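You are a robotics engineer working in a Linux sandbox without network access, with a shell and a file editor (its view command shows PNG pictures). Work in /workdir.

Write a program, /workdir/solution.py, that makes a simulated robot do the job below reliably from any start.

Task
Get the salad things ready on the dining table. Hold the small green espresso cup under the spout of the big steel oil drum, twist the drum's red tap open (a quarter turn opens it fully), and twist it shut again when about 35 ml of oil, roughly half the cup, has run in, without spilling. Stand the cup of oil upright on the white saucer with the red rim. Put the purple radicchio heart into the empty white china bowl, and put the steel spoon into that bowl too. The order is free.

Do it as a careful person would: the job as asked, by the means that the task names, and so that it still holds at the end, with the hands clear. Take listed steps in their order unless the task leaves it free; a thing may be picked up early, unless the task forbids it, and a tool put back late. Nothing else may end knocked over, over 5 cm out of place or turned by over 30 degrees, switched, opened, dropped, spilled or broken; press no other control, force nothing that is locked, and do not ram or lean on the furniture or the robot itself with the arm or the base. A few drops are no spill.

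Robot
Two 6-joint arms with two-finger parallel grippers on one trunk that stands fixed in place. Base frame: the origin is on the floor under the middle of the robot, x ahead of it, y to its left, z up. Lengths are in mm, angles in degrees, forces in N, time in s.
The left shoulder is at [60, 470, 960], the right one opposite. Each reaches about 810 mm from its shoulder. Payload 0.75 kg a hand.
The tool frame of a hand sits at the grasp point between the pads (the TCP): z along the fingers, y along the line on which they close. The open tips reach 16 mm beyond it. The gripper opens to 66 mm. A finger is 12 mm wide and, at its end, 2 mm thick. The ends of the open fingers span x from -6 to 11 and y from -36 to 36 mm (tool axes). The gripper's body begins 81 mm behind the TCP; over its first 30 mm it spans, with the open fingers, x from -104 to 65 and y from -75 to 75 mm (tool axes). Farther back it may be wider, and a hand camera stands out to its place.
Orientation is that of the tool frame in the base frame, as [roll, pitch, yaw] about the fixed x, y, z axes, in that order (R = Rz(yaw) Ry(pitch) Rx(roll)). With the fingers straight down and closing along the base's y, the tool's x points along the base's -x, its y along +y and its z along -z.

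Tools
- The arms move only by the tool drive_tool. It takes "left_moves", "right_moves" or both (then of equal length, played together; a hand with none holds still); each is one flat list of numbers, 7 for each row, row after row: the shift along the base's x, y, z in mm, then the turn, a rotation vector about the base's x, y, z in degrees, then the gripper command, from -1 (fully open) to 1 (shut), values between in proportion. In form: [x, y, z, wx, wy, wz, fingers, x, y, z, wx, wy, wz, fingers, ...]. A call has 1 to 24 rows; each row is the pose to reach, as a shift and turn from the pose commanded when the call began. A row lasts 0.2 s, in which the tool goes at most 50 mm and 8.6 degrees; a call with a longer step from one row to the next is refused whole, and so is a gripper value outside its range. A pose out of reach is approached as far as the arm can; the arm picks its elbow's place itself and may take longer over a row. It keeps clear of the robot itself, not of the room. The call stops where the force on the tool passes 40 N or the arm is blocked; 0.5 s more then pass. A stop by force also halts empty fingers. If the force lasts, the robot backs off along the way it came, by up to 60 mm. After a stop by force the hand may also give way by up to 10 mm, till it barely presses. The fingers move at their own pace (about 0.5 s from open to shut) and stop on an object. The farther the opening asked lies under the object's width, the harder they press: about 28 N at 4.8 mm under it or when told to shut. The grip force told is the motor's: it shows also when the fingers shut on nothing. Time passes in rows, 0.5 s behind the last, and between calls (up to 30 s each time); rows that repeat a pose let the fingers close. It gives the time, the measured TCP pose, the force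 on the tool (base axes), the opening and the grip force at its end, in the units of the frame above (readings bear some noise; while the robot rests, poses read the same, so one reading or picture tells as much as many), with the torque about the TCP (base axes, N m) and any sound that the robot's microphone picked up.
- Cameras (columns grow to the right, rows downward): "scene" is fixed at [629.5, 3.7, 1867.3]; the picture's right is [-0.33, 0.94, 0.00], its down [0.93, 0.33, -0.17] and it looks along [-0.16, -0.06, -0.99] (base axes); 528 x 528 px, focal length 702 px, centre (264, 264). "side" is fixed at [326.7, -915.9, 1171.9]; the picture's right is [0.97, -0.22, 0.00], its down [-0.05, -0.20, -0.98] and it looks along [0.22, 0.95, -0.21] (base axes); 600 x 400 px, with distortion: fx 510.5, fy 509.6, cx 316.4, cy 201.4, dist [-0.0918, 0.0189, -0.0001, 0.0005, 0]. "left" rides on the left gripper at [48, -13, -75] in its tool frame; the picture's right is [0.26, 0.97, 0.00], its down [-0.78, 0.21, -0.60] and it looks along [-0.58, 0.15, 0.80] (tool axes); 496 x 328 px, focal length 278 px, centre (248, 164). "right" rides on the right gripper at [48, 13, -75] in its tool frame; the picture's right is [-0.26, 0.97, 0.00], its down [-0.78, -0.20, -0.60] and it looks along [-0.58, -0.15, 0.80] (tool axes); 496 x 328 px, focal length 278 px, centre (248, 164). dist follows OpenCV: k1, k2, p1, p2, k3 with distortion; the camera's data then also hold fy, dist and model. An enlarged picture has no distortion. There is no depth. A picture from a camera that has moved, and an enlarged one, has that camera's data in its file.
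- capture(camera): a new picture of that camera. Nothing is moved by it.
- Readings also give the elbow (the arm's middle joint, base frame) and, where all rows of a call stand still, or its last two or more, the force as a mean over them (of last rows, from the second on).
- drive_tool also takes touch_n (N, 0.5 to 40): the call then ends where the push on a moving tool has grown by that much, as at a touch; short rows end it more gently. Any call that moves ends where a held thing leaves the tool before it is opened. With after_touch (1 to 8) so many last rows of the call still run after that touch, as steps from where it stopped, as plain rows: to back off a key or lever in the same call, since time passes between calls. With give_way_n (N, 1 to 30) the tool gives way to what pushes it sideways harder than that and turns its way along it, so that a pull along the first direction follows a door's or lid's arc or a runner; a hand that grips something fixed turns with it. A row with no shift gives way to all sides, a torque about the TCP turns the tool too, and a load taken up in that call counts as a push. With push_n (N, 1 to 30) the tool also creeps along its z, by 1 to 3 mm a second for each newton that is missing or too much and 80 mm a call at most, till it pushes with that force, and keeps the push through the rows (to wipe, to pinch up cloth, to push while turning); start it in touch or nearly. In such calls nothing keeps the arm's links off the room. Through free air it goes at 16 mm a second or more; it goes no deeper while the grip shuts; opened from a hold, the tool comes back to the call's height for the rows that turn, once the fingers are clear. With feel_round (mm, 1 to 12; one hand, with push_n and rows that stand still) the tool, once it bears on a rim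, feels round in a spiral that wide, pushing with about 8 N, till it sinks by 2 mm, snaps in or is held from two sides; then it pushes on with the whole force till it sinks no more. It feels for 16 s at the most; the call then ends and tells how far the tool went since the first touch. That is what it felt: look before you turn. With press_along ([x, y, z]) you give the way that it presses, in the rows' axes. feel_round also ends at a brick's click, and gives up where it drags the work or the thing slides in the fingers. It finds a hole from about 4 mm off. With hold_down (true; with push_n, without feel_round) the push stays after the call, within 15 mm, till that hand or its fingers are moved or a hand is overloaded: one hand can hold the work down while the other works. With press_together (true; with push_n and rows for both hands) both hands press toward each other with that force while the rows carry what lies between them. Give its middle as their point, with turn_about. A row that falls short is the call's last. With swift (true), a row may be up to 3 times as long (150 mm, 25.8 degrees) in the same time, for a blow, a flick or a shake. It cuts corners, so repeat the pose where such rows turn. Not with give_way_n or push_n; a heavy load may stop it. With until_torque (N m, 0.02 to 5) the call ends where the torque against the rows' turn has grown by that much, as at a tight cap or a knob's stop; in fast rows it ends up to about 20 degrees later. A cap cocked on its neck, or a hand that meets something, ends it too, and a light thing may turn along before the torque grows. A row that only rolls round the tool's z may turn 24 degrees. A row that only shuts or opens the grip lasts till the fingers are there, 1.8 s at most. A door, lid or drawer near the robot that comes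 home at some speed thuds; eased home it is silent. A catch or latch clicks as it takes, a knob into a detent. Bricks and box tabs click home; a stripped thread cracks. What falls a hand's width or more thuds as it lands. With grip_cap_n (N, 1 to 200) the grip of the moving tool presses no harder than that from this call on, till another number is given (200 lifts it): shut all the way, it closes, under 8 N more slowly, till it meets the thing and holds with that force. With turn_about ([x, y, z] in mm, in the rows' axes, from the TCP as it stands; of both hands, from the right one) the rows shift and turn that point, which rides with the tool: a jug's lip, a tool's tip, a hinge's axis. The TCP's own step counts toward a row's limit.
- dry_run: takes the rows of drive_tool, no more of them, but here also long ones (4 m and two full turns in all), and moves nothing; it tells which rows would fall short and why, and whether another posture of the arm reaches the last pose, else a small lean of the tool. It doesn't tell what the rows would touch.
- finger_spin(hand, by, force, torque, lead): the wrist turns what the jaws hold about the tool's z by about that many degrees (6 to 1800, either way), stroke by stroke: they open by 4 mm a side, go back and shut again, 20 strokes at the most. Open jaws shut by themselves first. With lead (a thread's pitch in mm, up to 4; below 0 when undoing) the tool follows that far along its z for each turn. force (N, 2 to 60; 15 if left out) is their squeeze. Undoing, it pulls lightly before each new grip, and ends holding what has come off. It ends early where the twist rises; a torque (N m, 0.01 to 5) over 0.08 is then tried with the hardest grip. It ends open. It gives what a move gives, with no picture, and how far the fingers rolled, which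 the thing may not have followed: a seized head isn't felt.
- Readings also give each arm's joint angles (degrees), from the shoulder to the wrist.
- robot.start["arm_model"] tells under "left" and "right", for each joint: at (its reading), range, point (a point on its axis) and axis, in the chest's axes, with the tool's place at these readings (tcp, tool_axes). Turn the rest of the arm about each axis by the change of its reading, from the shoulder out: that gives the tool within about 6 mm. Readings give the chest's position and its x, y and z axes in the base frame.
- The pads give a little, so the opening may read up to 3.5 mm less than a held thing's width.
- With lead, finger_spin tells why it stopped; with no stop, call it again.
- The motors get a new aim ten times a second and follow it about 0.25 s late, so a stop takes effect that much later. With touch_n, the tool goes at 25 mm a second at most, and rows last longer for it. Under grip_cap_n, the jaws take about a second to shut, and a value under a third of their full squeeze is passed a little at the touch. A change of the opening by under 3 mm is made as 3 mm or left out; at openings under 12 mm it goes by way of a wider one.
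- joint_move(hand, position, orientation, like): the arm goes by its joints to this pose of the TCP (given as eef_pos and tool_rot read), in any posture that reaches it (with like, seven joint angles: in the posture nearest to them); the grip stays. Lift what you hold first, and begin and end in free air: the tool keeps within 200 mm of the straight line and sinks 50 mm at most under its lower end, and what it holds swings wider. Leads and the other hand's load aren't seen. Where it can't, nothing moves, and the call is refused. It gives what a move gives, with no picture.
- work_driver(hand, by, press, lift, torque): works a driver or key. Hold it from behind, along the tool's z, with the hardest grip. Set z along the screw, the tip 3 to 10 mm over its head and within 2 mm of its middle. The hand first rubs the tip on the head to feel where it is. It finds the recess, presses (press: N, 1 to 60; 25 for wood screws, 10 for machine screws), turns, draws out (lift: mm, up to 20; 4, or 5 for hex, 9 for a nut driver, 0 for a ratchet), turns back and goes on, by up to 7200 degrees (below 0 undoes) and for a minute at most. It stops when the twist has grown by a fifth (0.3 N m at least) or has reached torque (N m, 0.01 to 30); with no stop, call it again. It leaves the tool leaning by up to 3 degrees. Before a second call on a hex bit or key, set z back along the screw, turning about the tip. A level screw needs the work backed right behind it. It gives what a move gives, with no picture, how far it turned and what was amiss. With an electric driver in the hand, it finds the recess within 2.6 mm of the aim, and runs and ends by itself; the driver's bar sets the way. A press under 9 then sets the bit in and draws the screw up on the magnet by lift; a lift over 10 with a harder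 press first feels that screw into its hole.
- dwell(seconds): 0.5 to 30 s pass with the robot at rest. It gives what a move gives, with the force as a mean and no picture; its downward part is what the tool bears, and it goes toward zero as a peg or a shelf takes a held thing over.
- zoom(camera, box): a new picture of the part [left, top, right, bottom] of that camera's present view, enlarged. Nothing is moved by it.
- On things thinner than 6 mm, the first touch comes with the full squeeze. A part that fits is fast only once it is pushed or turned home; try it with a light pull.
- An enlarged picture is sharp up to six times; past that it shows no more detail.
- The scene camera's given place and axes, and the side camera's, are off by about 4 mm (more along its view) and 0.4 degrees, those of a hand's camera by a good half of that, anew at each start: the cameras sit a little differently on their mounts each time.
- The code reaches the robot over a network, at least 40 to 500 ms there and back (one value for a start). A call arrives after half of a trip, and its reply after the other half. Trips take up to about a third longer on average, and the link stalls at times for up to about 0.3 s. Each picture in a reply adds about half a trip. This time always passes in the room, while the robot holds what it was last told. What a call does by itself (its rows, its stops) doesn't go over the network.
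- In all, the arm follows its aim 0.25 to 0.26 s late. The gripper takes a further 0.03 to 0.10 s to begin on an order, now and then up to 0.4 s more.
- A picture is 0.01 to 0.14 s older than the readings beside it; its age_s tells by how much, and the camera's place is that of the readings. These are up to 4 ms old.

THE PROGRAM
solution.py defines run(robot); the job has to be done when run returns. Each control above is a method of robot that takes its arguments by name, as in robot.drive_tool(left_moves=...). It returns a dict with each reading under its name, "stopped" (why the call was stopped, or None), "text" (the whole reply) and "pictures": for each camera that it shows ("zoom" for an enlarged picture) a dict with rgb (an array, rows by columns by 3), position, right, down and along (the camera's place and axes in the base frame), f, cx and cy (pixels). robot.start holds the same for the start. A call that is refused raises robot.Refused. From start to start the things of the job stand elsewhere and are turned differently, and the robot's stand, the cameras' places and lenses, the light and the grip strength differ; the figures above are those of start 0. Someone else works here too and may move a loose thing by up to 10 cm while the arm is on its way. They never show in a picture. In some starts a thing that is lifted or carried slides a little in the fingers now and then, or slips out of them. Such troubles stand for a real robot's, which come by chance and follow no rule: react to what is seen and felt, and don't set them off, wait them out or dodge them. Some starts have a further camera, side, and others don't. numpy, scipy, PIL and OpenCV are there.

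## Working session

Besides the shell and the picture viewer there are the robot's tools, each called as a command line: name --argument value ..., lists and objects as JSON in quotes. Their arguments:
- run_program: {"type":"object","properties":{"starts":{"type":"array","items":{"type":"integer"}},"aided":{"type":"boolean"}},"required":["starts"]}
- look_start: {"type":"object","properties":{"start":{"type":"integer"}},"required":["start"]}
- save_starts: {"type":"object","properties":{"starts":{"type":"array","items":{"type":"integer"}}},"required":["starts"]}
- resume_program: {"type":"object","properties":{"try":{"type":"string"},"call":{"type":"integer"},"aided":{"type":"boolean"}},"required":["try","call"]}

Start 0 reads:
clock: 0.0
left_eef_pos: [265.3, 118.4, 1113.1]
left_tool_rot: [179.4, -0.3, 180.0]
left_force: [-0.7, 1.2, -0.3]
left_ft_torque: [0.03, 0.06, 0.03]
left_finger_gap: 66.0
left_grip_force: 0.0
left_joint angles: [59.7, 11.4, 0.0, 65.0, 0.0, 104.3, 59.7]
left_elbow: [119.0, 367.9, 1242.1]
right_eef_pos: [304.5, -181.9, 1127.9]
right_tool_rot: [-179.7, -0.3, -180.0]
right_force: [-0.2, -0.3, -0.3]
right_ft_torque: [-0.03, 0.03, 0.01]
right_finger_gap: 66.0
right_grip_force: 0.0
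right_joint angles: [49.7, 5.7, 0.0, 69.8, 0.0, 104.9, 49.6]
right_elbow: [118.0, -402.2, 1252.9]
chest position: [-0.0, -0.1, 960.0]
chest axes: [[1.0, 0.0, 0.0], [0.0, 1.0, 0.0], [0.0, 0.0, 1.0]]
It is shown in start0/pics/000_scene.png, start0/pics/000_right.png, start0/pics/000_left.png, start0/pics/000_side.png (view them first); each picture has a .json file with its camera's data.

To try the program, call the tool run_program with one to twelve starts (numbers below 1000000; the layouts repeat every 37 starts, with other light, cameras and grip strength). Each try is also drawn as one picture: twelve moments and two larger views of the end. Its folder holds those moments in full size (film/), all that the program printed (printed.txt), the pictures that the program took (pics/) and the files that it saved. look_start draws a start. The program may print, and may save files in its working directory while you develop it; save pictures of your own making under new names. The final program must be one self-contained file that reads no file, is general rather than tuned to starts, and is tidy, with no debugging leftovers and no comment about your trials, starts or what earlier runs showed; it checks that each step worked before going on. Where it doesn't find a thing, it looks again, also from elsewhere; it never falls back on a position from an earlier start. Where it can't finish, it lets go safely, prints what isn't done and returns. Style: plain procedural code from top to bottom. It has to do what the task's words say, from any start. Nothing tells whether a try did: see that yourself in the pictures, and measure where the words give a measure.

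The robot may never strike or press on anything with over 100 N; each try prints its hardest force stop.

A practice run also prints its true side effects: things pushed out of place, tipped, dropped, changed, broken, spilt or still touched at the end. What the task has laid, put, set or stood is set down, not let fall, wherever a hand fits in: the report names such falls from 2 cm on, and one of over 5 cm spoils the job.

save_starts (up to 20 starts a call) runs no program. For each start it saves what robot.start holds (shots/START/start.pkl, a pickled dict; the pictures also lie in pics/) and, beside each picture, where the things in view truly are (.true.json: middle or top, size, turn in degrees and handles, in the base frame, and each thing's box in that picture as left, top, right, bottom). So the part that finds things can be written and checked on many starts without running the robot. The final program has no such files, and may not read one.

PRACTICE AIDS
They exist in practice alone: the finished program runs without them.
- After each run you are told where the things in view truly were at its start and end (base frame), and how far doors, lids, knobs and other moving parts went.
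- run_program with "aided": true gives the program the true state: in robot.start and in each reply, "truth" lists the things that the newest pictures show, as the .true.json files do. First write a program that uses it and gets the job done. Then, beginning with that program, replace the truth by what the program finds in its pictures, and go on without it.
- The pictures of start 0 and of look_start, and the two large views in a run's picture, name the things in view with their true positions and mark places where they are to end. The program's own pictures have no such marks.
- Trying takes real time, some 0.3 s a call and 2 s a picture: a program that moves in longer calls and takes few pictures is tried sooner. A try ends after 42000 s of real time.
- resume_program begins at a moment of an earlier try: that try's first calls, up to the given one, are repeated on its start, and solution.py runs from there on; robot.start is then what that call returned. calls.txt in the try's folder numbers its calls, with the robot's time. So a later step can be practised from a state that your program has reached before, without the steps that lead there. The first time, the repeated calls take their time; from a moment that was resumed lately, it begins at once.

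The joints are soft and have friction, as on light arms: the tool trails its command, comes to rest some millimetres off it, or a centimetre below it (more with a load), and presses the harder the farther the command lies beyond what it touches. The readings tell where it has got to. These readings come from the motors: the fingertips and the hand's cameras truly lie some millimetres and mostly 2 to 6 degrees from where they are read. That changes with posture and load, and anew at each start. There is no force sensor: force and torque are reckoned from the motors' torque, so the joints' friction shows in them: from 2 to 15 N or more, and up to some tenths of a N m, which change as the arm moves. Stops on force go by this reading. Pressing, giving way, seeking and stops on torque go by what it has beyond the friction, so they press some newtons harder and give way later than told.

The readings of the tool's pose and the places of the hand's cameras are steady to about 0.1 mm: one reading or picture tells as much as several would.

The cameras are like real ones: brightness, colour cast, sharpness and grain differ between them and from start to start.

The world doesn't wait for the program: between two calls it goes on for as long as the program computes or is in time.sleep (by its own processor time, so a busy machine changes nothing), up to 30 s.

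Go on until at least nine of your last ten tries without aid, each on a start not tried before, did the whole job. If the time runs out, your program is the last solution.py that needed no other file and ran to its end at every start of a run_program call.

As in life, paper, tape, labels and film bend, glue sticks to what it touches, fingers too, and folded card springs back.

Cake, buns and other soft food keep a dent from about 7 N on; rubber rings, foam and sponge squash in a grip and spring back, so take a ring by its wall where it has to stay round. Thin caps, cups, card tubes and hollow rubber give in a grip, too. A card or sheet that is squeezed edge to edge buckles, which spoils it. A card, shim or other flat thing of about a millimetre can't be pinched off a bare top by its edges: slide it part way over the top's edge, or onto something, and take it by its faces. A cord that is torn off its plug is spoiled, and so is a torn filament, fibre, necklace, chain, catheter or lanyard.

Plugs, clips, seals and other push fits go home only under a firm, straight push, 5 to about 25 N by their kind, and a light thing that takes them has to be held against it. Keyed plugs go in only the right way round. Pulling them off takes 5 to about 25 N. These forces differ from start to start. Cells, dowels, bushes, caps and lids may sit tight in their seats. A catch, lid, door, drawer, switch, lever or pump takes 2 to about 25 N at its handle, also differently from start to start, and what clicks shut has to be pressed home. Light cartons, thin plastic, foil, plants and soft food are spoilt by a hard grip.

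```bash
cd /workdir; ls -laR . | head -50; cat start0/pics/*.json | head -150; nproc; free -g
```

```text
.:
total 16
drwxr-xr-x  4 agent agent 4096 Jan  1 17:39 .
drwxr-xr-x 22 root  root  4096 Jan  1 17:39 ..
drwxr-xr-x  2 agent agent 4096 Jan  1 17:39 pics
drwxr-xr-x  3 agent agent 4096 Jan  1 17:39 start0

./pics:
total 8
drwxr-xr-x 2 agent agent 4096 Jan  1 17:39 .
drwxr-xr-x 4 agent agent 4096 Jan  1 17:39 ..

./start0:
total 12
drwxr-xr-x 3 agent agent 4096 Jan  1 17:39 .
drwxr-xr-x 4 agent agent 4096 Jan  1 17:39 ..
drwxr-xr-x 2 agent agent 4096 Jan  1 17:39 pics

./start0/pics:
total 1228
drwxr-xr-x 2 agent agent   4096 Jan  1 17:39 .
drwxr-xr-x 3 agent agent   4096 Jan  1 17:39 ..
-rw-r--r-- 1 agent agent    196 Jan  1  1970 000_left.json
-rw-r--r-- 1 agent agent 212787 Jan  1  1970 000_left.png
-rw-r--r-- 1 agent agent    198 Jan  1  1970 000_right.json
-rw-r--r-- 1 agent agent 255671 Jan  1  1970 000_right.png
-rw-r--r-- 1 agent agent    194 Jan  1  1970 000_scene.json
-rw-r--r-- 1 agent agent 390952 Jan  1  1970 000_scene.png
-rw-r--r-- 1 agent agent    276 Jan  1  1970 000_side.json
-rw-r--r-- 1 agent agent 367017 Jan  1  1970 000_side.png
{"position": [218.3, 105.4, 1187.7], "right": [-0.2548, 0.9669, 0.0115], "down": [0.7795, 0.1984, 0.5942], "along": [0.5722, 0.1604, -0.8042], "f": 277.7, "cx": 248.0, "cy": 164.0, "age_s": 0.079}{"position": [256.9, -169.6, 1203.0], "right": [0.2564, 0.9666, -0.007], "down": [0.7789, -0.2023, 0.5936], "along": [0.5724, -0.1576, -0.8047], "f": 277.7, "cx": 248.0, "cy": 164.0, "age_s": 0.101}{"position": [629.5, 3.7, 1867.3], "right": [-0.3319, 0.9433, 0.0], "down": [0.9297, 0.3271, -0.1691], "along": [-0.1595, -0.0561, -0.9856], "f": 701.9, "cx": 264.0, "cy": 264.0, "age_s": 0.069}{"position": [326.7, -915.9, 1171.9], "right":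 [0.9746, -0.2241, 0.0], "down": [-0.0463, -0.2016, -0.9784], "along": [0.2192, 0.9535, -0.2068], "f": 510.5, "cx": 316.4, "cy": 201.4, "fy": 509.6, "dist": [-0.0918, 0.0189, -0.0001, 0.0005, 0], "model": "radial", "age_s": 0.071}2
               total        used        free      shared  buff/cache   available
Mem:               3           0           3           0           0           3
Swap:              0           0           0
```

View /workdir/start0/pics/000_scene.png

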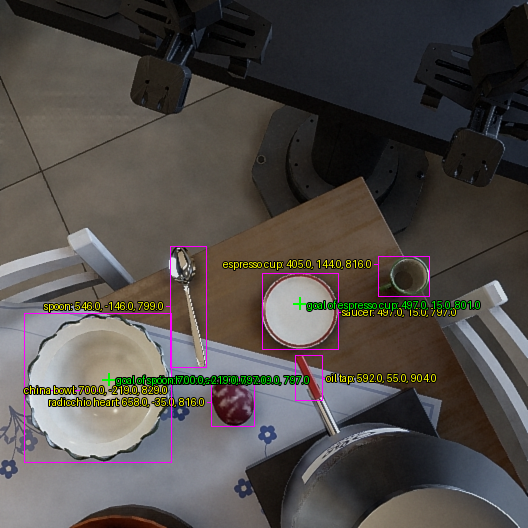

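View /workdir/start0/pics/000_side.png

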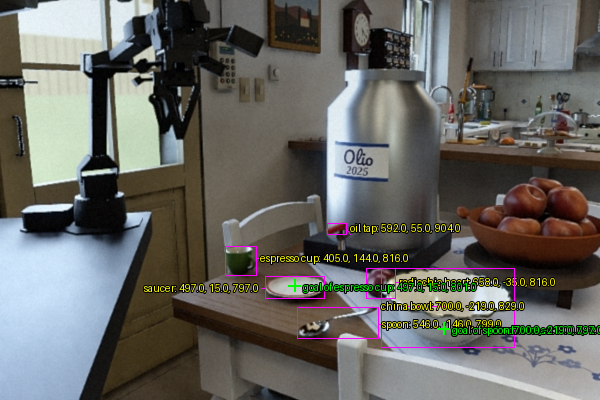

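View /workdir/start0/pics/000_left.png

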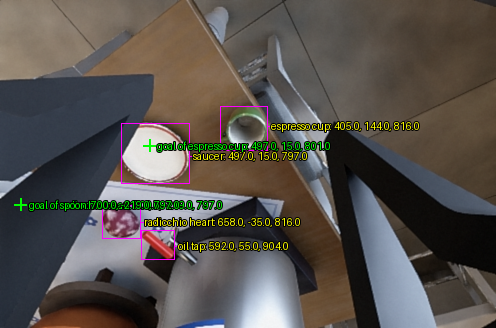

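View /workdir/start0/pics/000_right.png

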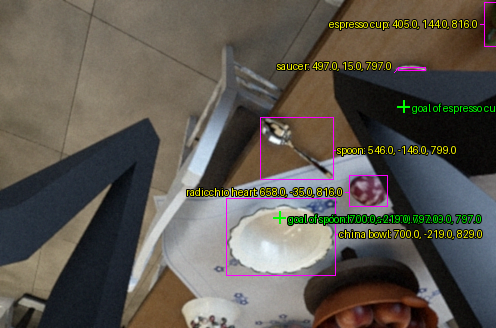

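save_starts --starts '[0,1,2,3,4,5,6,7,8,9,10,11,12,13,14,15,16,17,18,19]'

```text
shots/0: start.pkl, pics/000_scene.true.json, pics/000_right.true.json, pics/000_left.true.json, pics/000_side.true.json
shots/1: start.pkl, pics/000_scene.true.json, pics/000_right.true.json, pics/000_left.true.json, pics/000_side.true.json
shots/2: start.pkl, pics/000_scene.true.json, pics/000_right.true.json, pics/000_left.true.json, pics/000_side.true.json
shots/3: start.pkl, pics/000_scene.true.json, pics/000_right.true.json, pics/000_left.true.json, pics/000_side.true.json
shots/4: start.pkl, pics/000_scene.true.json, pics/000_right.true.json, pics/000_left.true.json, pics/000_side.true.json
shots/5: start.pkl, pics/000_scene.true.json, pics/000_right.true.json, pics/000_left.true.json, pics/000_side.true.json
shots/6: start.pkl, pics/000_scene.true.json, pics/000_right.true.json, pics/000_left.true.json, pics/000_side.true.json
shots/7: start.pkl, pics/000_scene.true.json, pics/000_right.true.json, pics/000_left.true.json, pics/000_side.true.json
shots/8: start.pkl, pics/000_scene.true.json, pics/000_right.true.json, pics/000_left.true.json, pics/000_side.true.json
shots/9: start.pkl, pics/000_scene.true.json, pics/000_right.true.json, pics/000_left.true.json, pics/000_side.true.json
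shots/10: start.pkl, pics/000_scene.true.json, pics/000_right.true.json, pics/000_left.true.json, pics/000_side.true.json
shots/11: start.pkl, pics/000_scene.true.json, pics/000_right.true.json, pics/000_left.true.json, pics/000_side.true.json
shots/12: start.pkl, pics/000_scene.true.json, pics/000_right.true.json, pics/000_left.true.json, pics/000_side.true.json
shots/13: start.pkl, pics/000_scene.true.json, pics/000_right.true.json, pics/000_left.true.json, pics/000_side.true.json
shots/14: start.pkl, pics/000_scene.true.json, pics/000_right.true.json, pics/000_left.true.json, pics/000_side.true.json
shots/15: start.pkl, pics/000_scene.true.json, pics/000_right.true.json, pics/000_left.true.json, pics/000_side.true.json
shots/16: start.pkl, pics/000_scene.true.json, pics/000_right.true.json, pics/000_left.true.json, pics/000_side.true.json
shots/17: start.pkl, pics/000_scene.true.json, pics/000_right.true.json, pics/000_left.true.json, pics/000_side.true.json
shots/18: start.pkl, pics/000_scene.true.json, pics/000_right.true.json, pics/000_left.true.json, pics/000_side.true.json
shots/19: start.pkl, pics/000_scene.true.json, pics/000_right.true.json, pics/000_left.true.json, pics/000_side.true.json
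```

save_starts --starts '[20,21,22,23,24,25,26]'

```text
shots/20: start.pkl, pics/000_scene.true.json, pics/000_right.true.json, pics/000_left.true.json, pics/000_side.true.json
shots/21: start.pkl, pics/000_scene.true.json, pics/000_right.true.json, pics/000_left.true.json, pics/000_side.true.json
shots/22: start.pkl, pics/000_scene.true.json, pics/000_right.true.json, pics/000_left.true.json, pics/000_side.true.json
shots/23: start.pkl, pics/000_scene.true.json, pics/000_right.true.json, pics/000_left.true.json, pics/000_side.true.json
shots/24: start.pkl, pics/000_scene.true.json, pics/000_right.true.json, pics/000_left.true.json, pics/000_side.true.json
shots/25: start.pkl, pics/000_scene.true.json, pics/000_right.true.json, pics/000_left.true.json, pics/000_side.true.json
shots/26: start.pkl, pics/000_scene.true.json, pics/000_right.true.json, pics/000_left.true.json, pics/000_side.true.json
```

```bash
cd /workdir; ls shots/0 shots/0/pics; cat shots/0/pics/000_scene.true.json; echo; python3 -c "
import pickle,pprint
s=pickle.load(open('shots/0/start.pkl','rb'))
for k,v in s.items():
    if k=='pictures':
        for c,p in v.items(): print(c,{a:(b if a!='rgb' else b.shape) for a,b in p.items()})
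    else: print(k, v)
"
```

```text
shots/0:
pics
start.pkl

shots/0/pics:
000_left.json
000_left.png
000_left.true.json
000_right.json
000_right.png
000_right.true.json
000_scene.json
000_scene.png
000_scene.true.json
000_side.json
000_side.png
000_side.true.json
{"time_s": 0.0, "things": [{"name": "espresso cup", "centre": [405.0, 144.0, 816.0], "size": [77.0, 55.0, 52.0], "yaw": -47.0, "tilt": 0, "foot_top_z": [790.0, 842.0], "box": [378, 256, 429, 296]}, {"name": "saucer", "centre": [497.0, 15.0, 797.0], "size": [116.0, 116.0, 15.0], "yaw": -154.0, "tilt": 0, "foot_top_z": [790.0, 805.0], "box": [262, 273, 338, 349]}, {"name": "radicchio heart", "centre": [658.0, -35.0, 816.0], "size": [60.0, 75.0, 52.0], "yaw": 135.0, "tilt": 0, "foot_top_z": [790.0, 842.0], "box": [211, 377, 254, 426]}, {"name": "china bowl", "centre": [700.0, -219.0, 829.0], "size": [196.0, 196.0, 77.0], "yaw": 135.0, "tilt": 0, "foot_top_z": [790.0, 868.0], "box": [24, 313, 171, 462]}, {"name": "spoon", "centre": [546.0, -146.0, 799.0], "size": [189.0, 39.0, 18.0], "yaw": -149.0, "tilt": 0, "foot_top_z": [790.0, 808.0], "handles": [[568.0, -132.0, 798.0]], "box": [170, 246, 206, 367]}, {"name": "oil tap", "centre": [592.0, 55.0, 904.0], "handles": [[584.0, 46.0, 904.0]], "moves": "turns", "axis": [0.0, 0.0, 1.0], "pivot": [609.0, 71.0, 902.0], "now": 0.0, "shut_open": [0.0, 90.0], "box": [295, 355, 322, 400]}]}
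stopped None
text clock: 0.0
left_eef_pos: [265.3, 118.4, 1113.1]
left_tool_rot: [179.4, -0.3, 180.0]
left_force: [-0.7, 1.2, -0.3]
left_ft_torque: [0.03, 0.06, 0.03]
left_finger_gap: 66.0
left_grip_force: 0.0
left_joint angles: [59.7, 11.4, 0.0, 65.0, 0.0, 104.3, 59.7]
left_elbow: [119.0, 367.9, 1242.1]
right_eef_pos: [304.5, -181.9, 1127.9]
right_tool_rot: [-179.7, -0.3, -180.0]
right_force: [-0.2, -0.3, -0.3]
right_ft_torque: [-0.03, 0.03, 0.01]
right_finger_gap: 66.0
right_grip_force: 0.0
right_joint angles: [49.7, 5.7, 0.0, 69.8, 0.0, 104.9, 49.6]
right_elbow: [118.0, -402.2, 1252.9]
chest position: [-0.0, -0.1, 960.0]
chest axes: [[1.0, 0.0, 0.0], [0.0, 1.0, 0.0], [0.0, 0.0, 1.0]]
clock 0.0
left_eef_pos [265.3, 118.4, 1113.1]
left_tool_rot [179.4, -0.3, 180.0]
left_force [-0.7, 1.2, -0.3]
left_ft_torque [0.03, 0.06, 0.03]
left_finger_gap 66.0
left_grip_force 0.0
left_joint angles [59.7, 11.4, 0.0, 65.0, 0.0, 104.3, 59.7]
left_elbow [119.0, 367.9, 1242.1]
right_eef_pos [304.5, -181.9, 1127.9]
right_tool_rot [-179.7, -0.3, -180.0]
right_force [-0.2, -0.3, -0.3]
right_ft_torque [-0.03, 0.03, 0.01]
right_finger_gap 66.0
right_grip_force 0.0
right_joint angles [49.7, 5.7, 0.0, 69.8, 0.0, 104.9, 49.6]
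right_elbow [118.0, -402.2, 1252.9]
chest position [-0.0, -0.1, 960.0]
chest axes [[1.0, 0.0, 0.0], [0.0, 1.0, 0.0], [0.0, 0.0, 1.0]]
scene {'position': array([ 629.5,    3.7, 1867.3]), 'right': array([-0.3319,  0.9433,  0.    ]), 'down': array([ 0.9297,  0.3271, -0.1691]), 'along': array([-0.1595, -0.0561, -0.9856]), 'f': 701.9, 'cx': 264.0, 'cy': 264.0, 'age_s': 0.069, 'rgb': (528, 528, 3)}
right {'position': array([ 256.9, -169.6, 1203. ]), 'right': array([ 0.2564,  0.9666, -0.007 ]), 'down': array([ 0.7789, -0.2023,  0.5936]), 'along': array([ 0.5724, -0.1576, -0.8047]), 'f': 277.7, 'cx': 248.0, 'cy': 164.0, 'age_s': 0.101, 'rgb': (328, 496, 3)}
left {'position': array([ 218.3,  105.4, 1187.7]), 'right': array([-0.2548,  0.9669,  0.0115]), 'down': array([0.7795, 0.1984, 0.5942]), 'along': array([ 0.5722,  0.1604, -0.8042]), 'f': 277.7, 'cx': 248.0, 'cy': 164.0, 'age_s': 0.079, 'rgb': (328, 496, 3)}
side {'position': array([ 326.7, -915.9, 1171.9]), 'right': array([ 0.9746, -0.2241,  0.    ]), 'down': array([-0.0463, -0.2016, -0.9784]), 'along': array([ 0.2192,  0.9535, -0.2068]), 'f': 510.5, 'cx': 316.4, 'cy': 201.4, 'fy': 509.6, 'dist': array([-0.0918,  0.0189, -0.0001,  0.0005,  0.    ]), 'model': 'radial', 'age_s': 0.071, 'rgb': (400, 600, 3)}
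arm_model {'left': {'at': [59.73, 11.43, 0.0, 64.98, -0.01, 104.26, 59.66], 'range': [[-175.0, 175.0], [-104.0, 70.0], [0.0, 0.0], [2.0, 178.0], [-175.0, 175.0], [-105.0, 126.0], [-175.0, 175.0]], 'point': [[60.0, 470.0, -48.0], [60.0, 470.0, 0.0], [60.0, 470.0, 0.0], [119.4, 368.2, 282.2], [217.4, 200.4, 329.2], [266.4, 116.4, 352.7], [265.8, 117.5, 248.0]], 'axis': [[0.0, 0.0, -1.0], [0.8636, 0.5041, 0.0], [0.0, 0.0, 0.0], [0.8636, 0.5041, 0.0], [-0.49, 0.8395, -0.235], [0.8636, 0.5041, 0.0001], [0.0057, -0.0101, 0.9999]], 'slides': [False, False, False, False, False, False, False], 'tcp': [265.3, 118.4, 153.0], 'tool_axes': [[-1.0, 0.0004, 0.0049], [0.0005, 0.9999, 0.0101], [-0.0049, 0.0101, -0.9999]]}, 'right': {'at': [49.66, 5.68, 0.0, 69.85, 0.02, 104.95, 49.6], 'range': [[-175.0, 175.0], [-104.0, 70.0], [0.0, 0.0], [2.0, 178.0], [-175.0, 175.0], [-105.0, 126.0], [-175.0, 175.0]], 'point': [[60.0, -470.0, -48.1], [60.0, -470.0, 0.0], [60.0, -470.0, 0.0], [117.6, -402.2, 292.6], [242.9, -254.6, 342.6], [305.6, -180.8, 367.6], [305.0, -181.4, 262.9]], 'axis': [[0.0, 0.0, 1.0], [-0.7622, 0.6473, 0.0], [0.0, 0.0, 0.0], [-0.7622, 0.6473, 0.0], [0.6268, 0.738, 0.25], [-0.7623, 0.6472, 0.0003], [-0.0056, -0.0061, -1.0]], 'slides': [False, False, False, False, False, False, False], 'tcp': [304.5, -182.0, 167.9], 'tool_axes': [[-1.0, -0.0004, 0.0048], [-0.0004, 1.0, -0.0061], [-0.0048, -0.0061, -1.0]]}}
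```

```bash
cd /workdir; cat > summ.py <<'E'
import json,glob,pickle,numpy as np
for s in range(27):
    d={}
    for c in ['scene','left','right','side']:
        try:
            for t in json.load(open(f'shots/{s}/pics/000_{c}.true.json'))['things']: d.setdefault(t['name'],t)
        except FileNotFoundError: pass
    st=pickle.load(open(f'shots/{s}/start.pkl','rb'))
    print(s,list(st['pictures']),st['pictures']['scene']['position'],st['pictures']['scene']['f'],st['chest position'],st['left_eef_pos'],st['right_eef_pos'])
    for n,t in d.items():
        print('   ',n,t['centre'],t.get('size'),t.get('yaw'),t.get('foot_top_z'),t.get('handles'),t.get('pivot'),t.get('axis'),t.get('shut_open'))
E
python3 summ.py
python3 -c "
from PIL import Image
for k in range(3):
    W=Image.new('RGB',(528*3,528*3))
    for i in range(9):
        W.paste(Image.open(f'shots/{k*9+i}/pics/000_scene.png'),(528*(i%3),528*(i//3)))
    W.save(f'pics/m{k}.png')
"
```

```text
0 ['scene', 'right', 'left', 'side'] [ 629.5    3.7 1867.3] 701.9 [-0.0, -0.1, 960.0] [265.3, 118.4, 1113.1] [304.5, -181.9, 1127.9]
    espresso cup [405.0, 144.0, 816.0] [77.0, 55.0, 52.0] -47.0 [790.0, 842.0] None None None None
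    saucer [497.0, 15.0, 797.0] [116.0, 116.0, 15.0] -154.0 [790.0, 805.0] None None None None
    radicchio heart [658.0, -35.0, 816.0] [60.0, 75.0, 52.0] 135.0 [790.0, 842.0] None None None None
    china bowl [700.0, -219.0, 829.0] [196.0, 196.0, 77.0] 135.0 [790.0, 868.0] None None None None
    spoon [546.0, -146.0, 799.0] [189.0, 39.0, 18.0] -149.0 [790.0, 808.0] [[568.0, -132.0, 798.0]] None None None
    oil tap [592.0, 55.0, 904.0] None None None [[584.0, 46.0, 904.0]] [609.0, 71.0, 902.0] [0.0, 0.0, 1.0] [0.0, 90.0]
1 ['scene', 'right', 'left', 'side'] [ 497.9  118.6 1842.4] 481.3 [0.0, -0.1, 960.0] [273.2, 98.1, 1066.6] [272.0, -100.7, 1067.0]
    espresso cup [460.0, 134.0, 816.0] [77.0, 55.0, 52.0] 135.0 [790.0, 842.0] None None None None
    saucer [354.0, 48.0, 797.0] [116.0, 116.0, 15.0] 89.0 [790.0, 805.0] None None None None
    radicchio heart [658.0, -35.0, 816.0] [60.0, 75.0, 52.0] 135.0 [790.0, 842.0] None None None None
    china bowl [700.0, -219.0, 829.0] [196.0, 196.0, 77.0] 135.0 [790.0, 868.0] None None None None
    spoon [515.0, -81.0, 799.0] [189.0, 39.0, 18.0] -72.0 [790.0, 808.0] [[507.0, -56.0, 798.0]] None None None
    oil tap [592.0, 54.0, 904.0] None None None [[584.0, 46.0, 904.0]] [608.0, 71.0, 902.0] [0.0, 0.0, 1.0] [0.0, 90.0]
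2 ['scene', 'right', 'left', 'side'] [ 691.7 -318.1 1789.7] 560.1 [-0.2, -0.1, 959.9] [271.3, 102.1, 1067.0] [262.8, -122.7, 1089.3]
    espresso cup [467.0, 96.0, 816.0] [77.0, 55.0, 52.0] 140.0 [790.0, 842.0] None None None None
    saucer [381.0, 4.0, 797.0] [116.0, 116.0, 15.0] -69.0 [790.0, 805.0] None None None None
    radicchio heart [658.0, -35.0, 816.0] [60.0, 75.0, 52.0] 135.0 [790.0, 842.0] None None None None
    china bowl [700.0, -219.0, 829.0] [196.0, 196.0, 77.0] 135.0 [790.0, 868.0] None None None None
    spoon [505.0, -98.0, 799.0] [189.0, 39.0, 18.0] -158.0 [789.0, 809.0] [[530.0, -88.0, 798.0]] None None None
    oil tap [592.0, 54.0, 904.0] None None None [[584.0, 46.0, 904.0]] [608.0, 71.0, 902.0] [0.0, 0.0, 1.0] [0.0, 90.0]
3 ['scene', 'right', 'left', 'side'] [ 603.1 -164.3 1874.3] 605.3 [0.0, -0.0, 960.0] [273.9, 96.1, 1066.1] [311.6, -169.0, 1105.7]
    espresso cup [531.0, 134.0, 816.0] [77.0, 55.0, 52.0] 135.0 [790.0, 842.0] None None None None
    saucer [432.0, 53.0, 797.0] [116.0, 116.0, 15.0] -125.0 [790.0, 805.0] None None None None
    radicchio heart [672.0, -69.0, 816.0] [60.0, 75.0, 52.0] 102.0 [790.0, 842.0] None None None None
    china bowl [771.0, -219.0, 829.0] [196.0, 196.0, 77.0] 135.0 [790.0, 868.0] None None None None
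    spoon [557.0, -47.0, 799.0] [189.0, 39.0, 18.0] 50.0 [790.0, 808.0] [[540.0, -67.0, 798.0]] None None None
    oil tap [662.0, 54.0, 904.0] None None None [[654.0, 46.0, 904.0]] [679.0, 71.0, 902.0] [0.0, 0.0, 1.0] [0.0, 90.0]
4 ['scene', 'right', 'left', 'side'] [ 163.3  -14.7 1796.6] 725.3 [-0.0, 0.0, 959.8] [264.9, 118.2, 1067.7] [267.2, -112.4, 1067.0]
    espresso cup [460.0, 134.0, 816.0] [77.0, 55.0, 52.0] 135.0 [790.0, 842.0] None None None None
    saucer [494.0, 8.0, 797.0] [116.0, 116.0, 15.0] -42.0 [790.0, 805.0] None None None None
    radicchio heart [658.0, -35.0, 816.0] [60.0, 75.0, 52.0] 135.0 [790.0, 842.0] None None None None
    china bowl [700.0, -219.0, 829.0] [196.0, 196.0, 77.0] 135.0 [790.0, 868.0] None None None None
    spoon [530.0, -136.0, 799.0] [189.0, 39.0, 18.0] -151.0 [789.0, 808.0] [[553.0, -123.0, 799.0]] None None None
    oil tap [592.0, 54.0, 904.0] None None None [[584.0, 46.0, 904.0]] [608.0, 71.0, 902.0] [0.0, 0.0, 1.0] [0.0, 90.0]
5 ['scene', 'right', 'left', 'side'] [ 767.2 -121.5 1807.8] 504.2 [-0.1, -0.0, 959.9] [274.8, 93.4, 1067.0] [314.0, -164.2, 1090.0]
    espresso cup [460.0, 134.0, 816.0] [77.0, 55.0, 52.0] 135.0 [790.0, 842.0] None None None None
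    saucer [398.0, -4.0, 797.0] [116.0, 116.0, 15.0] 126.0 [790.0, 805.0] None None None None
    radicchio heart [658.0, -35.0, 816.0] [60.0, 75.0, 52.0] 135.0 [790.0, 842.0] None None None None
    china bowl [700.0, -219.0, 829.0] [196.0, 196.0, 77.0] 135.0 [790.0, 868.0] None None None None
    spoon [526.0, -103.0, 799.0] [189.0, 39.0, 18.0] -166.0 [790.0, 808.0] [[552.0, -97.0, 798.0]] None None None
    oil tap [592.0, 54.0, 904.0] None None None [[584.0, 46.0, 904.0]] [608.0, 71.0, 902.0] [0.0, 0.0, 1.0] [0.0, 90.0]
6 ['scene', 'right', 'left', 'side'] [ 792.3  209.2 2142.2] 725.3 [-0.1, -0.0, 960.0] [266.4, 114.7, 1067.2] [311.1, -169.8, 1067.7]
    espresso cup [433.0, 118.0, 816.0] [77.0, 55.0, 52.0] 137.0 [790.0, 842.0] None None None None
    saucer [339.0, 36.0, 797.0] [116.0, 116.0, 15.0] 148.0 [790.0, 805.0] None None None None
    radicchio heart [614.0, -59.0, 816.0] [60.0, 75.0, 52.0] -40.0 [790.0, 842.0] None None None None
    china bowl [700.0, -219.0, 829.0] [196.0, 196.0, 77.0] 135.0 [790.0, 868.0] None None None None
    spoon [465.0, -72.0, 799.0] [189.0, 39.0, 18.0] 30.0 [790.0, 808.0] [[442.0, -85.0, 798.0]] None None None
    oil tap [592.0, 54.0, 904.0] None None None [[584.0, 46.0, 904.0]] [608.0, 71.0, 902.0] [0.0, 0.0, 1.0] [0.0, 90.0]
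7 ['scene', 'right', 'left', 'side'] [ 603.1 -190.1 1841.3] 539.9 [0.0, 0.1, 960.0] [264.6, 120.0, 1105.9] [313.9, -163.7, 1067.9]
    espresso cup [460.0, 134.0, 816.0] [77.0, 55.0, 52.0] 135.0 [790.0, 842.0] None None None None
    saucer [374.0, 2.0, 797.0] [116.0, 116.0, 15.0] 114.0 [790.0, 805.0] None None None None
    radicchio heart [658.0, -35.0, 816.0] [60.0, 75.0, 52.0] 135.0 [790.0, 842.0] None None None None
    china bowl [700.0, -219.0, 829.0] [196.0, 196.0, 77.0] 135.0 [790.0, 868.0] None None None None
    spoon [499.0, -81.0, 799.0] [189.0, 39.0, 18.0] 23.0 [790.0, 808.0] [[474.0, -92.0, 798.0]] None None None
    oil tap [592.0, 54.0, 904.0] None None None [[584.0, 46.0, 904.0]] [608.0, 71.0, 902.0] [0.0, 0.0, 1.0] [0.0, 90.0]
8 ['scene', 'right', 'left', 'side'] [ 360.6 -120.1 1853.7] 534.9 [-0.2, 0.0, 959.9] [274.1, 96.7, 1066.8] [311.0, -169.7, 1067.4]
    espresso cup [446.0, 131.0, 816.0] [77.0, 55.0, 52.0] 132.0 [790.0, 842.0] None None None None
    saucer [363.0, 17.0, 797.0] [116.0, 116.0, 15.0] -13.0 [790.0, 805.0] None None None None
    radicchio heart [658.0, -35.0, 816.0] [60.0, 75.0, 52.0] 135.0 [790.0, 842.0] None None None None
    china bowl [700.0, -219.0, 829.0] [196.0, 196.0, 77.0] 135.0 [790.0, 868.0] None None None None
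    spoon [494.0, -99.0, 799.0] [189.0, 39.0, 18.0] -167.0 [790.0, 808.0] [[519.0, -93.0, 798.0]] None None None
    oil tap [592.0, 54.0, 904.0] None None None [[584.0, 46.0, 904.0]] [608.0, 71.0, 902.0] [0.0, 0.0, 1.0] [0.0, 90.0]
9 ['scene', 'right', 'left', 'side'] [ 533.5 -275.6 1853.1] 646.8 [0.0, 0.2, 960.1] [276.3, 89.5, 1066.6] [308.0, -175.6, 1067.3]
    espresso cup [410.0, 139.0, 816.0] [77.0, 55.0, 52.0] -52.0 [790.0, 842.0] None None None None
    saucer [443.0, -16.0, 797.0] [116.0, 116.0, 15.0] 17.0 [790.0, 805.0] None None None None
    radicchio heart [658.0, -35.0, 816.0] [60.0, 75.0, 52.0] 135.0 [790.0, 842.0] None None None None
    china bowl [700.0, -219.0, 829.0] [196.0, 196.0, 77.0] 135.0 [790.0, 868.0] None None None None
    spoon [548.0, -139.0, 799.0] [189.0, 39.0, 18.0] -119.0 [789.0, 809.0] [[560.0, -116.0, 799.0]] None None None
    oil tap [592.0, 54.0, 904.0] None None None [[583.0, 46.0, 904.0]] [608.0, 71.0, 902.0] [0.0, 0.0, 1.0] [0.0, 90.0]
10 ['scene', 'right', 'left', 'side'] [ 559.8 -230.5 1822.8] 671.1 [0.2, -0.0, 960.0] [268.3, 111.9, 1067.8] [275.5, -91.5, 1092.0]
    espresso cup [460.0, 205.0, 816.0] [77.0, 55.0, 52.0] 135.0 [790.0, 842.0] None None None None
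    saucer [379.0, 65.0, 797.0] [116.0, 116.0, 15.0] -64.0 [790.0, 805.0] None None None None
    radicchio heart [658.0, 35.0, 816.0] [60.0, 75.0, 52.0] 135.0 [790.0, 842.0] None None None None
    china bowl [700.0, -148.0, 829.0] [196.0, 196.0, 77.0] 135.0 [790.0, 868.0] None None None None
    spoon [487.0, 2.0, 799.0] [189.0, 39.0, 18.0] 53.0 [790.0, 808.0] [[472.0, -19.0, 798.0]] None None None
    oil tap [592.0, 125.0, 904.0] None None None [[584.0, 117.0, 904.0]] [608.0, 142.0, 902.0] [0.0, 0.0, 1.0] [0.0, 90.0]
11 ['scene', 'right', 'left', 'side'] [ 676.6  -14.6 1836.2] 582.7 [-0.1, 0.0, 959.9] [270.8, 104.6, 1066.6] [260.9, -127.1, 1106.5]
    espresso cup [460.0, 134.0, 816.0] [77.0, 55.0, 52.0] 135.0 [790.0, 842.0] None None None None
    saucer [368.0, 43.0, 797.0] [116.0, 116.0, 15.0] -31.0 [790.0, 805.0] None None None None
    radicchio heart [658.0, -35.0, 816.0] [60.0, 75.0, 52.0] 135.0 [790.0, 842.0] None None None None
    china bowl [700.0, -219.0, 829.0] [196.0, 196.0, 77.0] 135.0 [790.0, 868.0] None None None None
    spoon [512.0, -98.0, 799.0] [189.0, 39.0, 18.0] -179.0 [790.0, 808.0] [[538.0, -97.0, 798.0]] None None None
    oil tap [592.0, 54.0, 904.0] None None None [[584.0, 46.0, 904.0]] [608.0, 71.0, 902.0] [0.0, 0.0, 1.0] [0.0, 90.0]
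12 ['scene', 'right', 'left', 'side'] [ 552.6 -137.5 1861.2] 564.6 [0.1, 0.0, 960.1] [264.2, 121.0, 1104.3] [356.3, -220.1, 1066.9]
    espresso cup [440.0, 133.0, 816.0] [77.0, 55.0, 52.0] 128.0 [790.0, 842.0] None None None None
    saucer [496.0, -3.0, 797.0] [116.0, 116.0, 15.0] -138.0 [790.0, 805.0] None None None None
    radicchio heart [658.0, -35.0, 816.0] [60.0, 75.0, 52.0] 135.0 [790.0, 842.0] None None None None
    china bowl [700.0, -219.0, 829.0] [196.0, 196.0, 77.0] 135.0 [790.0, 868.0] None None None None
    spoon [483.0, -136.0, 799.0] [189.0, 39.0, 18.0] 130.0 [790.0, 808.0] [[500.0, -157.0, 798.0]] None None None
    oil tap [592.0, 54.0, 904.0] None None None [[584.0, 46.0, 904.0]] [608.0, 71.0, 902.0] [0.0, 0.0, 1.0] [0.0, 90.0]
13 ['scene', 'right', 'left', 'side'] [ 637.8 -129.9 1840.4] 498.8 [0.1, -0.0, 959.8] [279.1, 80.6, 1096.6] [267.7, -111.3, 1067.4]
    espresso cup [460.0, 134.0, 816.0] [77.0, 55.0, 52.0] 135.0 [790.0, 842.0] None None None None
    saucer [380.0, 13.0, 797.0] [116.0, 116.0, 15.0] -161.0 [790.0, 805.0] None None None None
    radicchio heart [658.0, -35.0, 816.0] [60.0, 75.0, 52.0] 135.0 [790.0, 842.0] None None None None
    china bowl [700.0, -219.0, 829.0] [196.0, 196.0, 77.0] 135.0 [790.0, 868.0] None None None None
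    spoon [527.0, -112.0, 799.0] [189.0, 39.0, 18.0] 76.0 [790.0, 808.0] [[520.0, -138.0, 798.0]] None None None
    oil tap [592.0, 54.0, 904.0] None None None [[584.0, 46.0, 904.0]] [608.0, 71.0, 902.0] [0.0, 0.0, 1.0] [0.0, 90.0]
14 ['scene', 'right', 'left', 'side'] [ 634.1 -183.8 1854.5] 548.8 [-0.2, 0.0, 959.8] [271.4, 103.3, 1105.9] [275.6, -90.5, 1066.9]
    espresso cup [525.0, 106.0, 816.0] [77.0, 55.0, 52.0] 120.0 [790.0, 842.0] None None None None
    saucer [385.0, 91.0, 797.0] [116.0, 116.0, 15.0] 137.0 [790.0, 805.0] None None None None
    radicchio heart [609.0, 24.0, 816.0] [60.0, 75.0, 52.0] 137.0 [789.0, 843.0] None None None None
    china bowl [735.0, -184.0, 829.0] [196.0, 196.0, 77.0] 135.0 [790.0, 868.0] None None None None
    spoon [526.0, -66.0, 799.0] [189.0, 39.0, 18.0] -23.0 [790.0, 808.0] [[502.0, -56.0, 798.0]] None None None
    oil tap [627.0, 90.0, 904.0] None None None [[619.0, 82.0, 904.0]] [644.0, 106.0, 902.0] [0.0, 0.0, 1.0] [0.0, 90.0]
15 ['scene', 'right', 'left', 'side'] [ 645.5   67.5 1830.3] 576.6 [0.0, -0.2, 959.9] [271.3, 102.9, 1094.7] [317.7, -156.3, 1067.4]
    espresso cup [460.0, 98.0, 816.0] [77.0, 55.0, 52.0] -127.0 [790.0, 842.0] None None None None
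    saucer [354.0, 24.0, 797.0] [116.0, 116.0, 15.0] 148.0 [790.0, 805.0] None None None None
    radicchio heart [658.0, -35.0, 816.0] [60.0, 75.0, 52.0] 135.0 [790.0, 842.0] None None None None
    china bowl [700.0, -219.0, 829.0] [196.0, 196.0, 77.0] 135.0 [790.0, 868.0] None None None None
    spoon [461.0, -23.0, 799.0] [189.0, 39.0, 18.0] -134.0 [790.0, 808.0] [[479.0, -4.0, 798.0]] None None None
    oil tap [592.0, 54.0, 904.0] None None None [[584.0, 46.0, 904.0]] [608.0, 71.0, 902.0] [0.0, 0.0, 1.0] [0.0, 90.0]
16 ['scene', 'right', 'left', 'side'] [ 568.4  -42.1 1854. ] 486.9 [-0.1, -0.3, 960.0] [266.3, 115.9, 1115.6] [267.9, -111.0, 1066.5]
    espresso cup [460.0, 134.0, 816.0] [77.0, 55.0, 52.0] 135.0 [790.0, 842.0] None None None None
    saucer [366.0, 43.0, 797.0] [116.0, 116.0, 15.0] 95.0 [790.0, 805.0] None None None None
    radicchio heart [658.0, -35.0, 816.0] [60.0, 75.0, 52.0] 135.0 [790.0, 842.0] None None None None
    china bowl [700.0, -219.0, 829.0] [196.0, 196.0, 77.0] 135.0 [790.0, 868.0] None None None None
    spoon [496.0, -107.0, 799.0] [189.0, 39.0, 18.0] 1.0 [790.0, 808.0] [[469.0, -107.0, 798.0]] None None None
    oil tap [592.0, 54.0, 904.0] None None None [[584.0, 46.0, 904.0]] [608.0, 71.0, 902.0] [0.0, 0.0, 1.0] [0.0, 90.0]
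17 ['scene', 'right', 'left', 'side'] [ 433.7 -345.6 1816.4] 533.4 [0.1, -0.1, 960.0] [272.3, 100.8, 1066.7] [304.9, -179.4, 1067.9]
    espresso cup [460.0, 134.0, 816.0] [77.0, 55.0, 52.0] 135.0 [790.0, 842.0] None None None None
    saucer [409.0, -11.0, 797.0] [116.0, 116.0, 15.0] -162.0 [790.0, 805.0] None None None None
    radicchio heart [658.0, -35.0, 816.0] [60.0, 75.0, 52.0] 135.0 [790.0, 842.0] None None None None
    china bowl [700.0, -219.0, 829.0] [196.0, 196.0, 77.0] 135.0 [790.0, 868.0] None None None None
    spoon [552.0, -135.0, 799.0] [189.0, 39.0, 18.0] 48.0 [790.0, 808.0] [[535.0, -155.0, 799.0]] None None None
    oil tap [592.0, 54.0, 904.0] None None None [[584.0, 46.0, 904.0]] [608.0, 71.0, 902.0] [0.0, 0.0, 1.0] [0.0, 90.0]
18 ['scene', 'right', 'left', 'side'] [ 621.1 -295.  1820.9] 593.6 [-0.1, -0.1, 959.9] [273.7, 96.9, 1093.1] [305.9, -179.1, 1105.3]
    espresso cup [460.0, 134.0, 816.0] [77.0, 55.0, 52.0] 135.0 [790.0, 842.0] None None None None
    saucer [403.0, 4.0, 797.0] [116.0, 116.0, 15.0] 109.0 [790.0, 805.0] None None None None
    radicchio heart [658.0, -35.0, 816.0] [60.0, 75.0, 52.0] 135.0 [790.0, 842.0] None None None None
    china bowl [700.0, -219.0, 829.0] [196.0, 196.0, 77.0] 135.0 [790.0, 868.0] None None None None
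    spoon [530.0, -132.0, 799.0] [189.0, 39.0, 18.0] 36.0 [790.0, 808.0] [[509.0, -147.0, 798.0]] None None None
    oil tap [592.0, 54.0, 904.0] None None None [[584.0, 46.0, 904.0]] [608.0, 71.0, 902.0] [0.0, 0.0, 1.0] [0.0, 90.0]
19 ['scene', 'right', 'left', 'side'] [ 296.  -167.  1834.1] 555.2 [-0.0, 0.1, 959.9] [261.6, 125.7, 1111.3] [318.1, -156.4, 1067.4]
    espresso cup [526.0, 40.0, 816.0] [77.0, 55.0, 52.0] -46.0 [790.0, 842.0] None None None None
    saucer [416.0, 103.0, 797.0] [116.0, 116.0, 15.0] 57.0 [790.0, 805.0] None None None None
    radicchio heart [658.0, -35.0, 816.0] [60.0, 75.0, 52.0] 135.0 [790.0, 842.0] None None None None
    china bowl [700.0, -219.0, 829.0] [196.0, 196.0, 77.0] 135.0 [790.0, 868.0] None None None None
    spoon [520.0, -89.0, 799.0] [189.0, 39.0, 18.0] 146.0 [789.0, 809.0] [[542.0, -104.0, 798.0]] None None None
    oil tap [592.0, 54.0, 904.0] None None None [[584.0, 46.0, 904.0]] [608.0, 71.0, 902.0] [0.0, 0.0, 1.0] [0.0, 90.0]
20 ['scene', 'right', 'left', 'side'] [ 595.6 -331.  1817.2] 723.5 [0.1, -0.2, 960.0] [273.3, 97.7, 1113.2] [301.8, -186.1, 1097.2]
    espresso cup [460.0, 134.0, 816.0] [77.0, 55.0, 52.0] 135.0 [790.0, 842.0] None None None None
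    saucer [491.0, -4.0, 797.0] [116.0, 116.0, 15.0] -34.0 [790.0, 805.0] None None None None
    radicchio heart [658.0, -35.0, 816.0] [60.0, 75.0, 52.0] 135.0 [790.0, 842.0] None None None None
    china bowl [700.0, -219.0, 829.0] [196.0, 196.0, 77.0] 135.0 [790.0, 868.0] None None None None
    spoon [516.0, -120.0, 799.0] [189.0, 39.0, 18.0] -135.0 [790.0, 808.0] [[535.0, -102.0, 798.0]] None None None
    oil tap [592.0, 54.0, 904.0] None None None [[584.0, 46.0, 904.0]] [608.0, 71.0, 902.0] [0.0, 0.0, 1.0] [0.0, 90.0]
21 ['scene', 'right', 'left', 'side'] [ 654.5 -105.9 1837.4] 495.5 [0.2, 0.0, 960.1] [262.6, 122.7, 1095.6] [264.2, -120.2, 1104.0]
    espresso cup [458.0, 103.0, 816.0] [77.0, 55.0, 52.0] -48.0 [790.0, 842.0] None None None None
    saucer [382.0, 28.0, 797.0] [116.0, 116.0, 15.0] 135.0 [790.0, 805.0] None None None None
    radicchio heart [658.0, -35.0, 816.0] [60.0, 75.0, 52.0] 135.0 [790.0, 842.0] None None None None
    china bowl [700.0, -219.0, 829.0] [196.0, 196.0, 77.0] 135.0 [790.0, 868.0] None None None None
    spoon [491.0, -75.0, 799.0] [189.0, 39.0, 18.0] -138.0 [790.0, 808.0] [[510.0, -57.0, 798.0]] None None None
    oil tap [592.0, 54.0, 904.0] None None None [[584.0, 46.0, 904.0]] [608.0, 71.0, 902.0] [0.0, 0.0, 1.0] [0.0, 90.0]
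22 ['scene', 'right', 'left', 'side'] [ 656.8 -340.3 1806.9] 544.6 [-0.1, 0.0, 960.0] [275.7, 90.1, 1066.5] [322.7, -146.7, 1067.0]
    espresso cup [429.0, 87.0, 816.0] [77.0, 55.0, 52.0] -53.0 [790.0, 842.0] None None None None
    saucer [331.0, 37.0, 797.0] [116.0, 116.0, 15.0] -43.0 [790.0, 805.0] None None None None
    radicchio heart [658.0, -35.0, 816.0] [60.0, 75.0, 52.0] 135.0 [790.0, 842.0] None None None None
    china bowl [700.0, -219.0, 829.0] [196.0, 196.0, 77.0] 135.0 [790.0, 868.0] None None None None
    spoon [529.0, -118.0, 799.0] [189.0, 39.0, 18.0] -134.0 [789.0, 809.0] [[547.0, -99.0, 798.0]] None None None
    oil tap [592.0, 54.0, 904.0] None None None [[584.0, 46.0, 904.0]] [608.0, 71.0, 902.0] [0.0, 0.0, 1.0] [0.0, 90.0]
23 ['scene', 'right', 'left', 'side'] [ 628.8   36.6 1837.1] 606.4 [-0.2, 0.1, 960.1] [275.3, 92.1, 1066.9] [269.8, -107.2, 1066.7]
    espresso cup [460.0, 134.0, 816.0] [77.0, 55.0, 52.0] 135.0 [790.0, 842.0] None None None None
    saucer [388.0, -8.0, 797.0] [116.0, 116.0, 15.0] -30.0 [790.0, 805.0] None None None None
    radicchio heart [658.0, -35.0, 816.0] [60.0, 75.0, 52.0] 135.0 [790.0, 842.0] None None None None
    china bowl [700.0, -219.0, 829.0] [196.0, 196.0, 77.0] 135.0 [790.0, 868.0] None None None None
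    spoon [513.0, -110.0, 799.0] [189.0, 39.0, 18.0] 74.0 [790.0, 808.0] [[506.0, -135.0, 798.0]] None None None
    oil tap [592.0, 54.0, 904.0] None None None [[584.0, 46.0, 904.0]] [608.0, 71.0, 902.0] [0.0, 0.0, 1.0] [0.0, 90.0]
24 ['scene', 'right', 'left', 'side'] [ 618.6  -47.1 1847.8] 492.2 [0.1, -0.1, 960.0] [276.1, 89.9, 1066.1] [306.9, -176.6, 1067.4]
    espresso cup [460.0, 134.0, 816.0] [77.0, 55.0, 52.0] 135.0 [790.0, 842.0] None None None None
    saucer [375.0, -4.0, 797.0] [116.0, 116.0, 15.0] 35.0 [790.0, 805.0] None None None None
    radicchio heart [658.0, -35.0, 816.0] [60.0, 75.0, 52.0] 135.0 [790.0, 842.0] None None None None
    china bowl [700.0, -219.0, 829.0] [196.0, 196.0, 77.0] 135.0 [790.0, 868.0] None None None None
    spoon [532.0, -137.0, 799.0] [189.0, 39.0, 18.0] 30.0 [790.0, 808.0] [[510.0, -150.0, 798.0]] None None None
    oil tap [592.0, 54.0, 904.0] None None None [[584.0, 46.0, 904.0]] [608.0, 71.0, 902.0] [0.0, 0.0, 1.0] [0.0, 90.0]
25 ['scene', 'right', 'left', 'side'] [ 550.8  153.4 1824.9] 511.4 [0.0, 0.1, 960.0] [274.3, 94.2, 1067.1] [322.3, -147.1, 1067.3]
    espresso cup [460.0, 134.0, 816.0] [77.0, 55.0, 52.0] 135.0 [790.0, 842.0] None None None None
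    saucer [443.0, -21.0, 797.0] [116.0, 116.0, 15.0] -138.0 [790.0, 805.0] None None None None
    radicchio heart [658.0, -35.0, 816.0] [60.0, 75.0, 52.0] 135.0 [790.0, 842.0] None None None None
    china bowl [700.0, -219.0, 829.0] [196.0, 196.0, 77.0] 135.0 [790.0, 868.0] None None None None
    spoon [516.0, -120.0, 799.0] [189.0, 39.0, 18.0] -135.0 [790.0, 808.0] [[535.0, -102.0, 798.0]] None None None
    oil tap [592.0, 54.0, 904.0] None None None [[584.0, 46.0, 904.0]] [608.0, 71.0, 902.0] [0.0, 0.0, 1.0] [0.0, 90.0]
26 ['scene', 'right', 'left', 'side'] [ 483.9   19.7 2071.2] 725.3 [-0.1, 0.1, 959.9] [332.3, 712.2, 1055.2] [268.7, -109.2, 1117.9]
    espresso cup [517.0, 118.0, 816.0] [77.0, 55.0, 52.0] -31.0 [790.0, 842.0] None None None None
    saucer [453.0, 28.0, 797.0] [116.0, 116.0, 15.0] 135.0 [790.0, 805.0] None None None None
    radicchio heart [673.0, -61.0, 816.0] [60.0, 75.0, 52.0] -149.0 [790.0, 842.0] None None None None
    china bowl [771.0, -219.0, 829.0] [196.0, 196.0, 77.0] 135.0 [790.0, 868.0] None None None None
    spoon [569.0, -17.0, 799.0] [189.0, 39.0, 18.0] 54.0 [790.0, 808.0] [[553.0, -38.0, 798.0]] None None None
```

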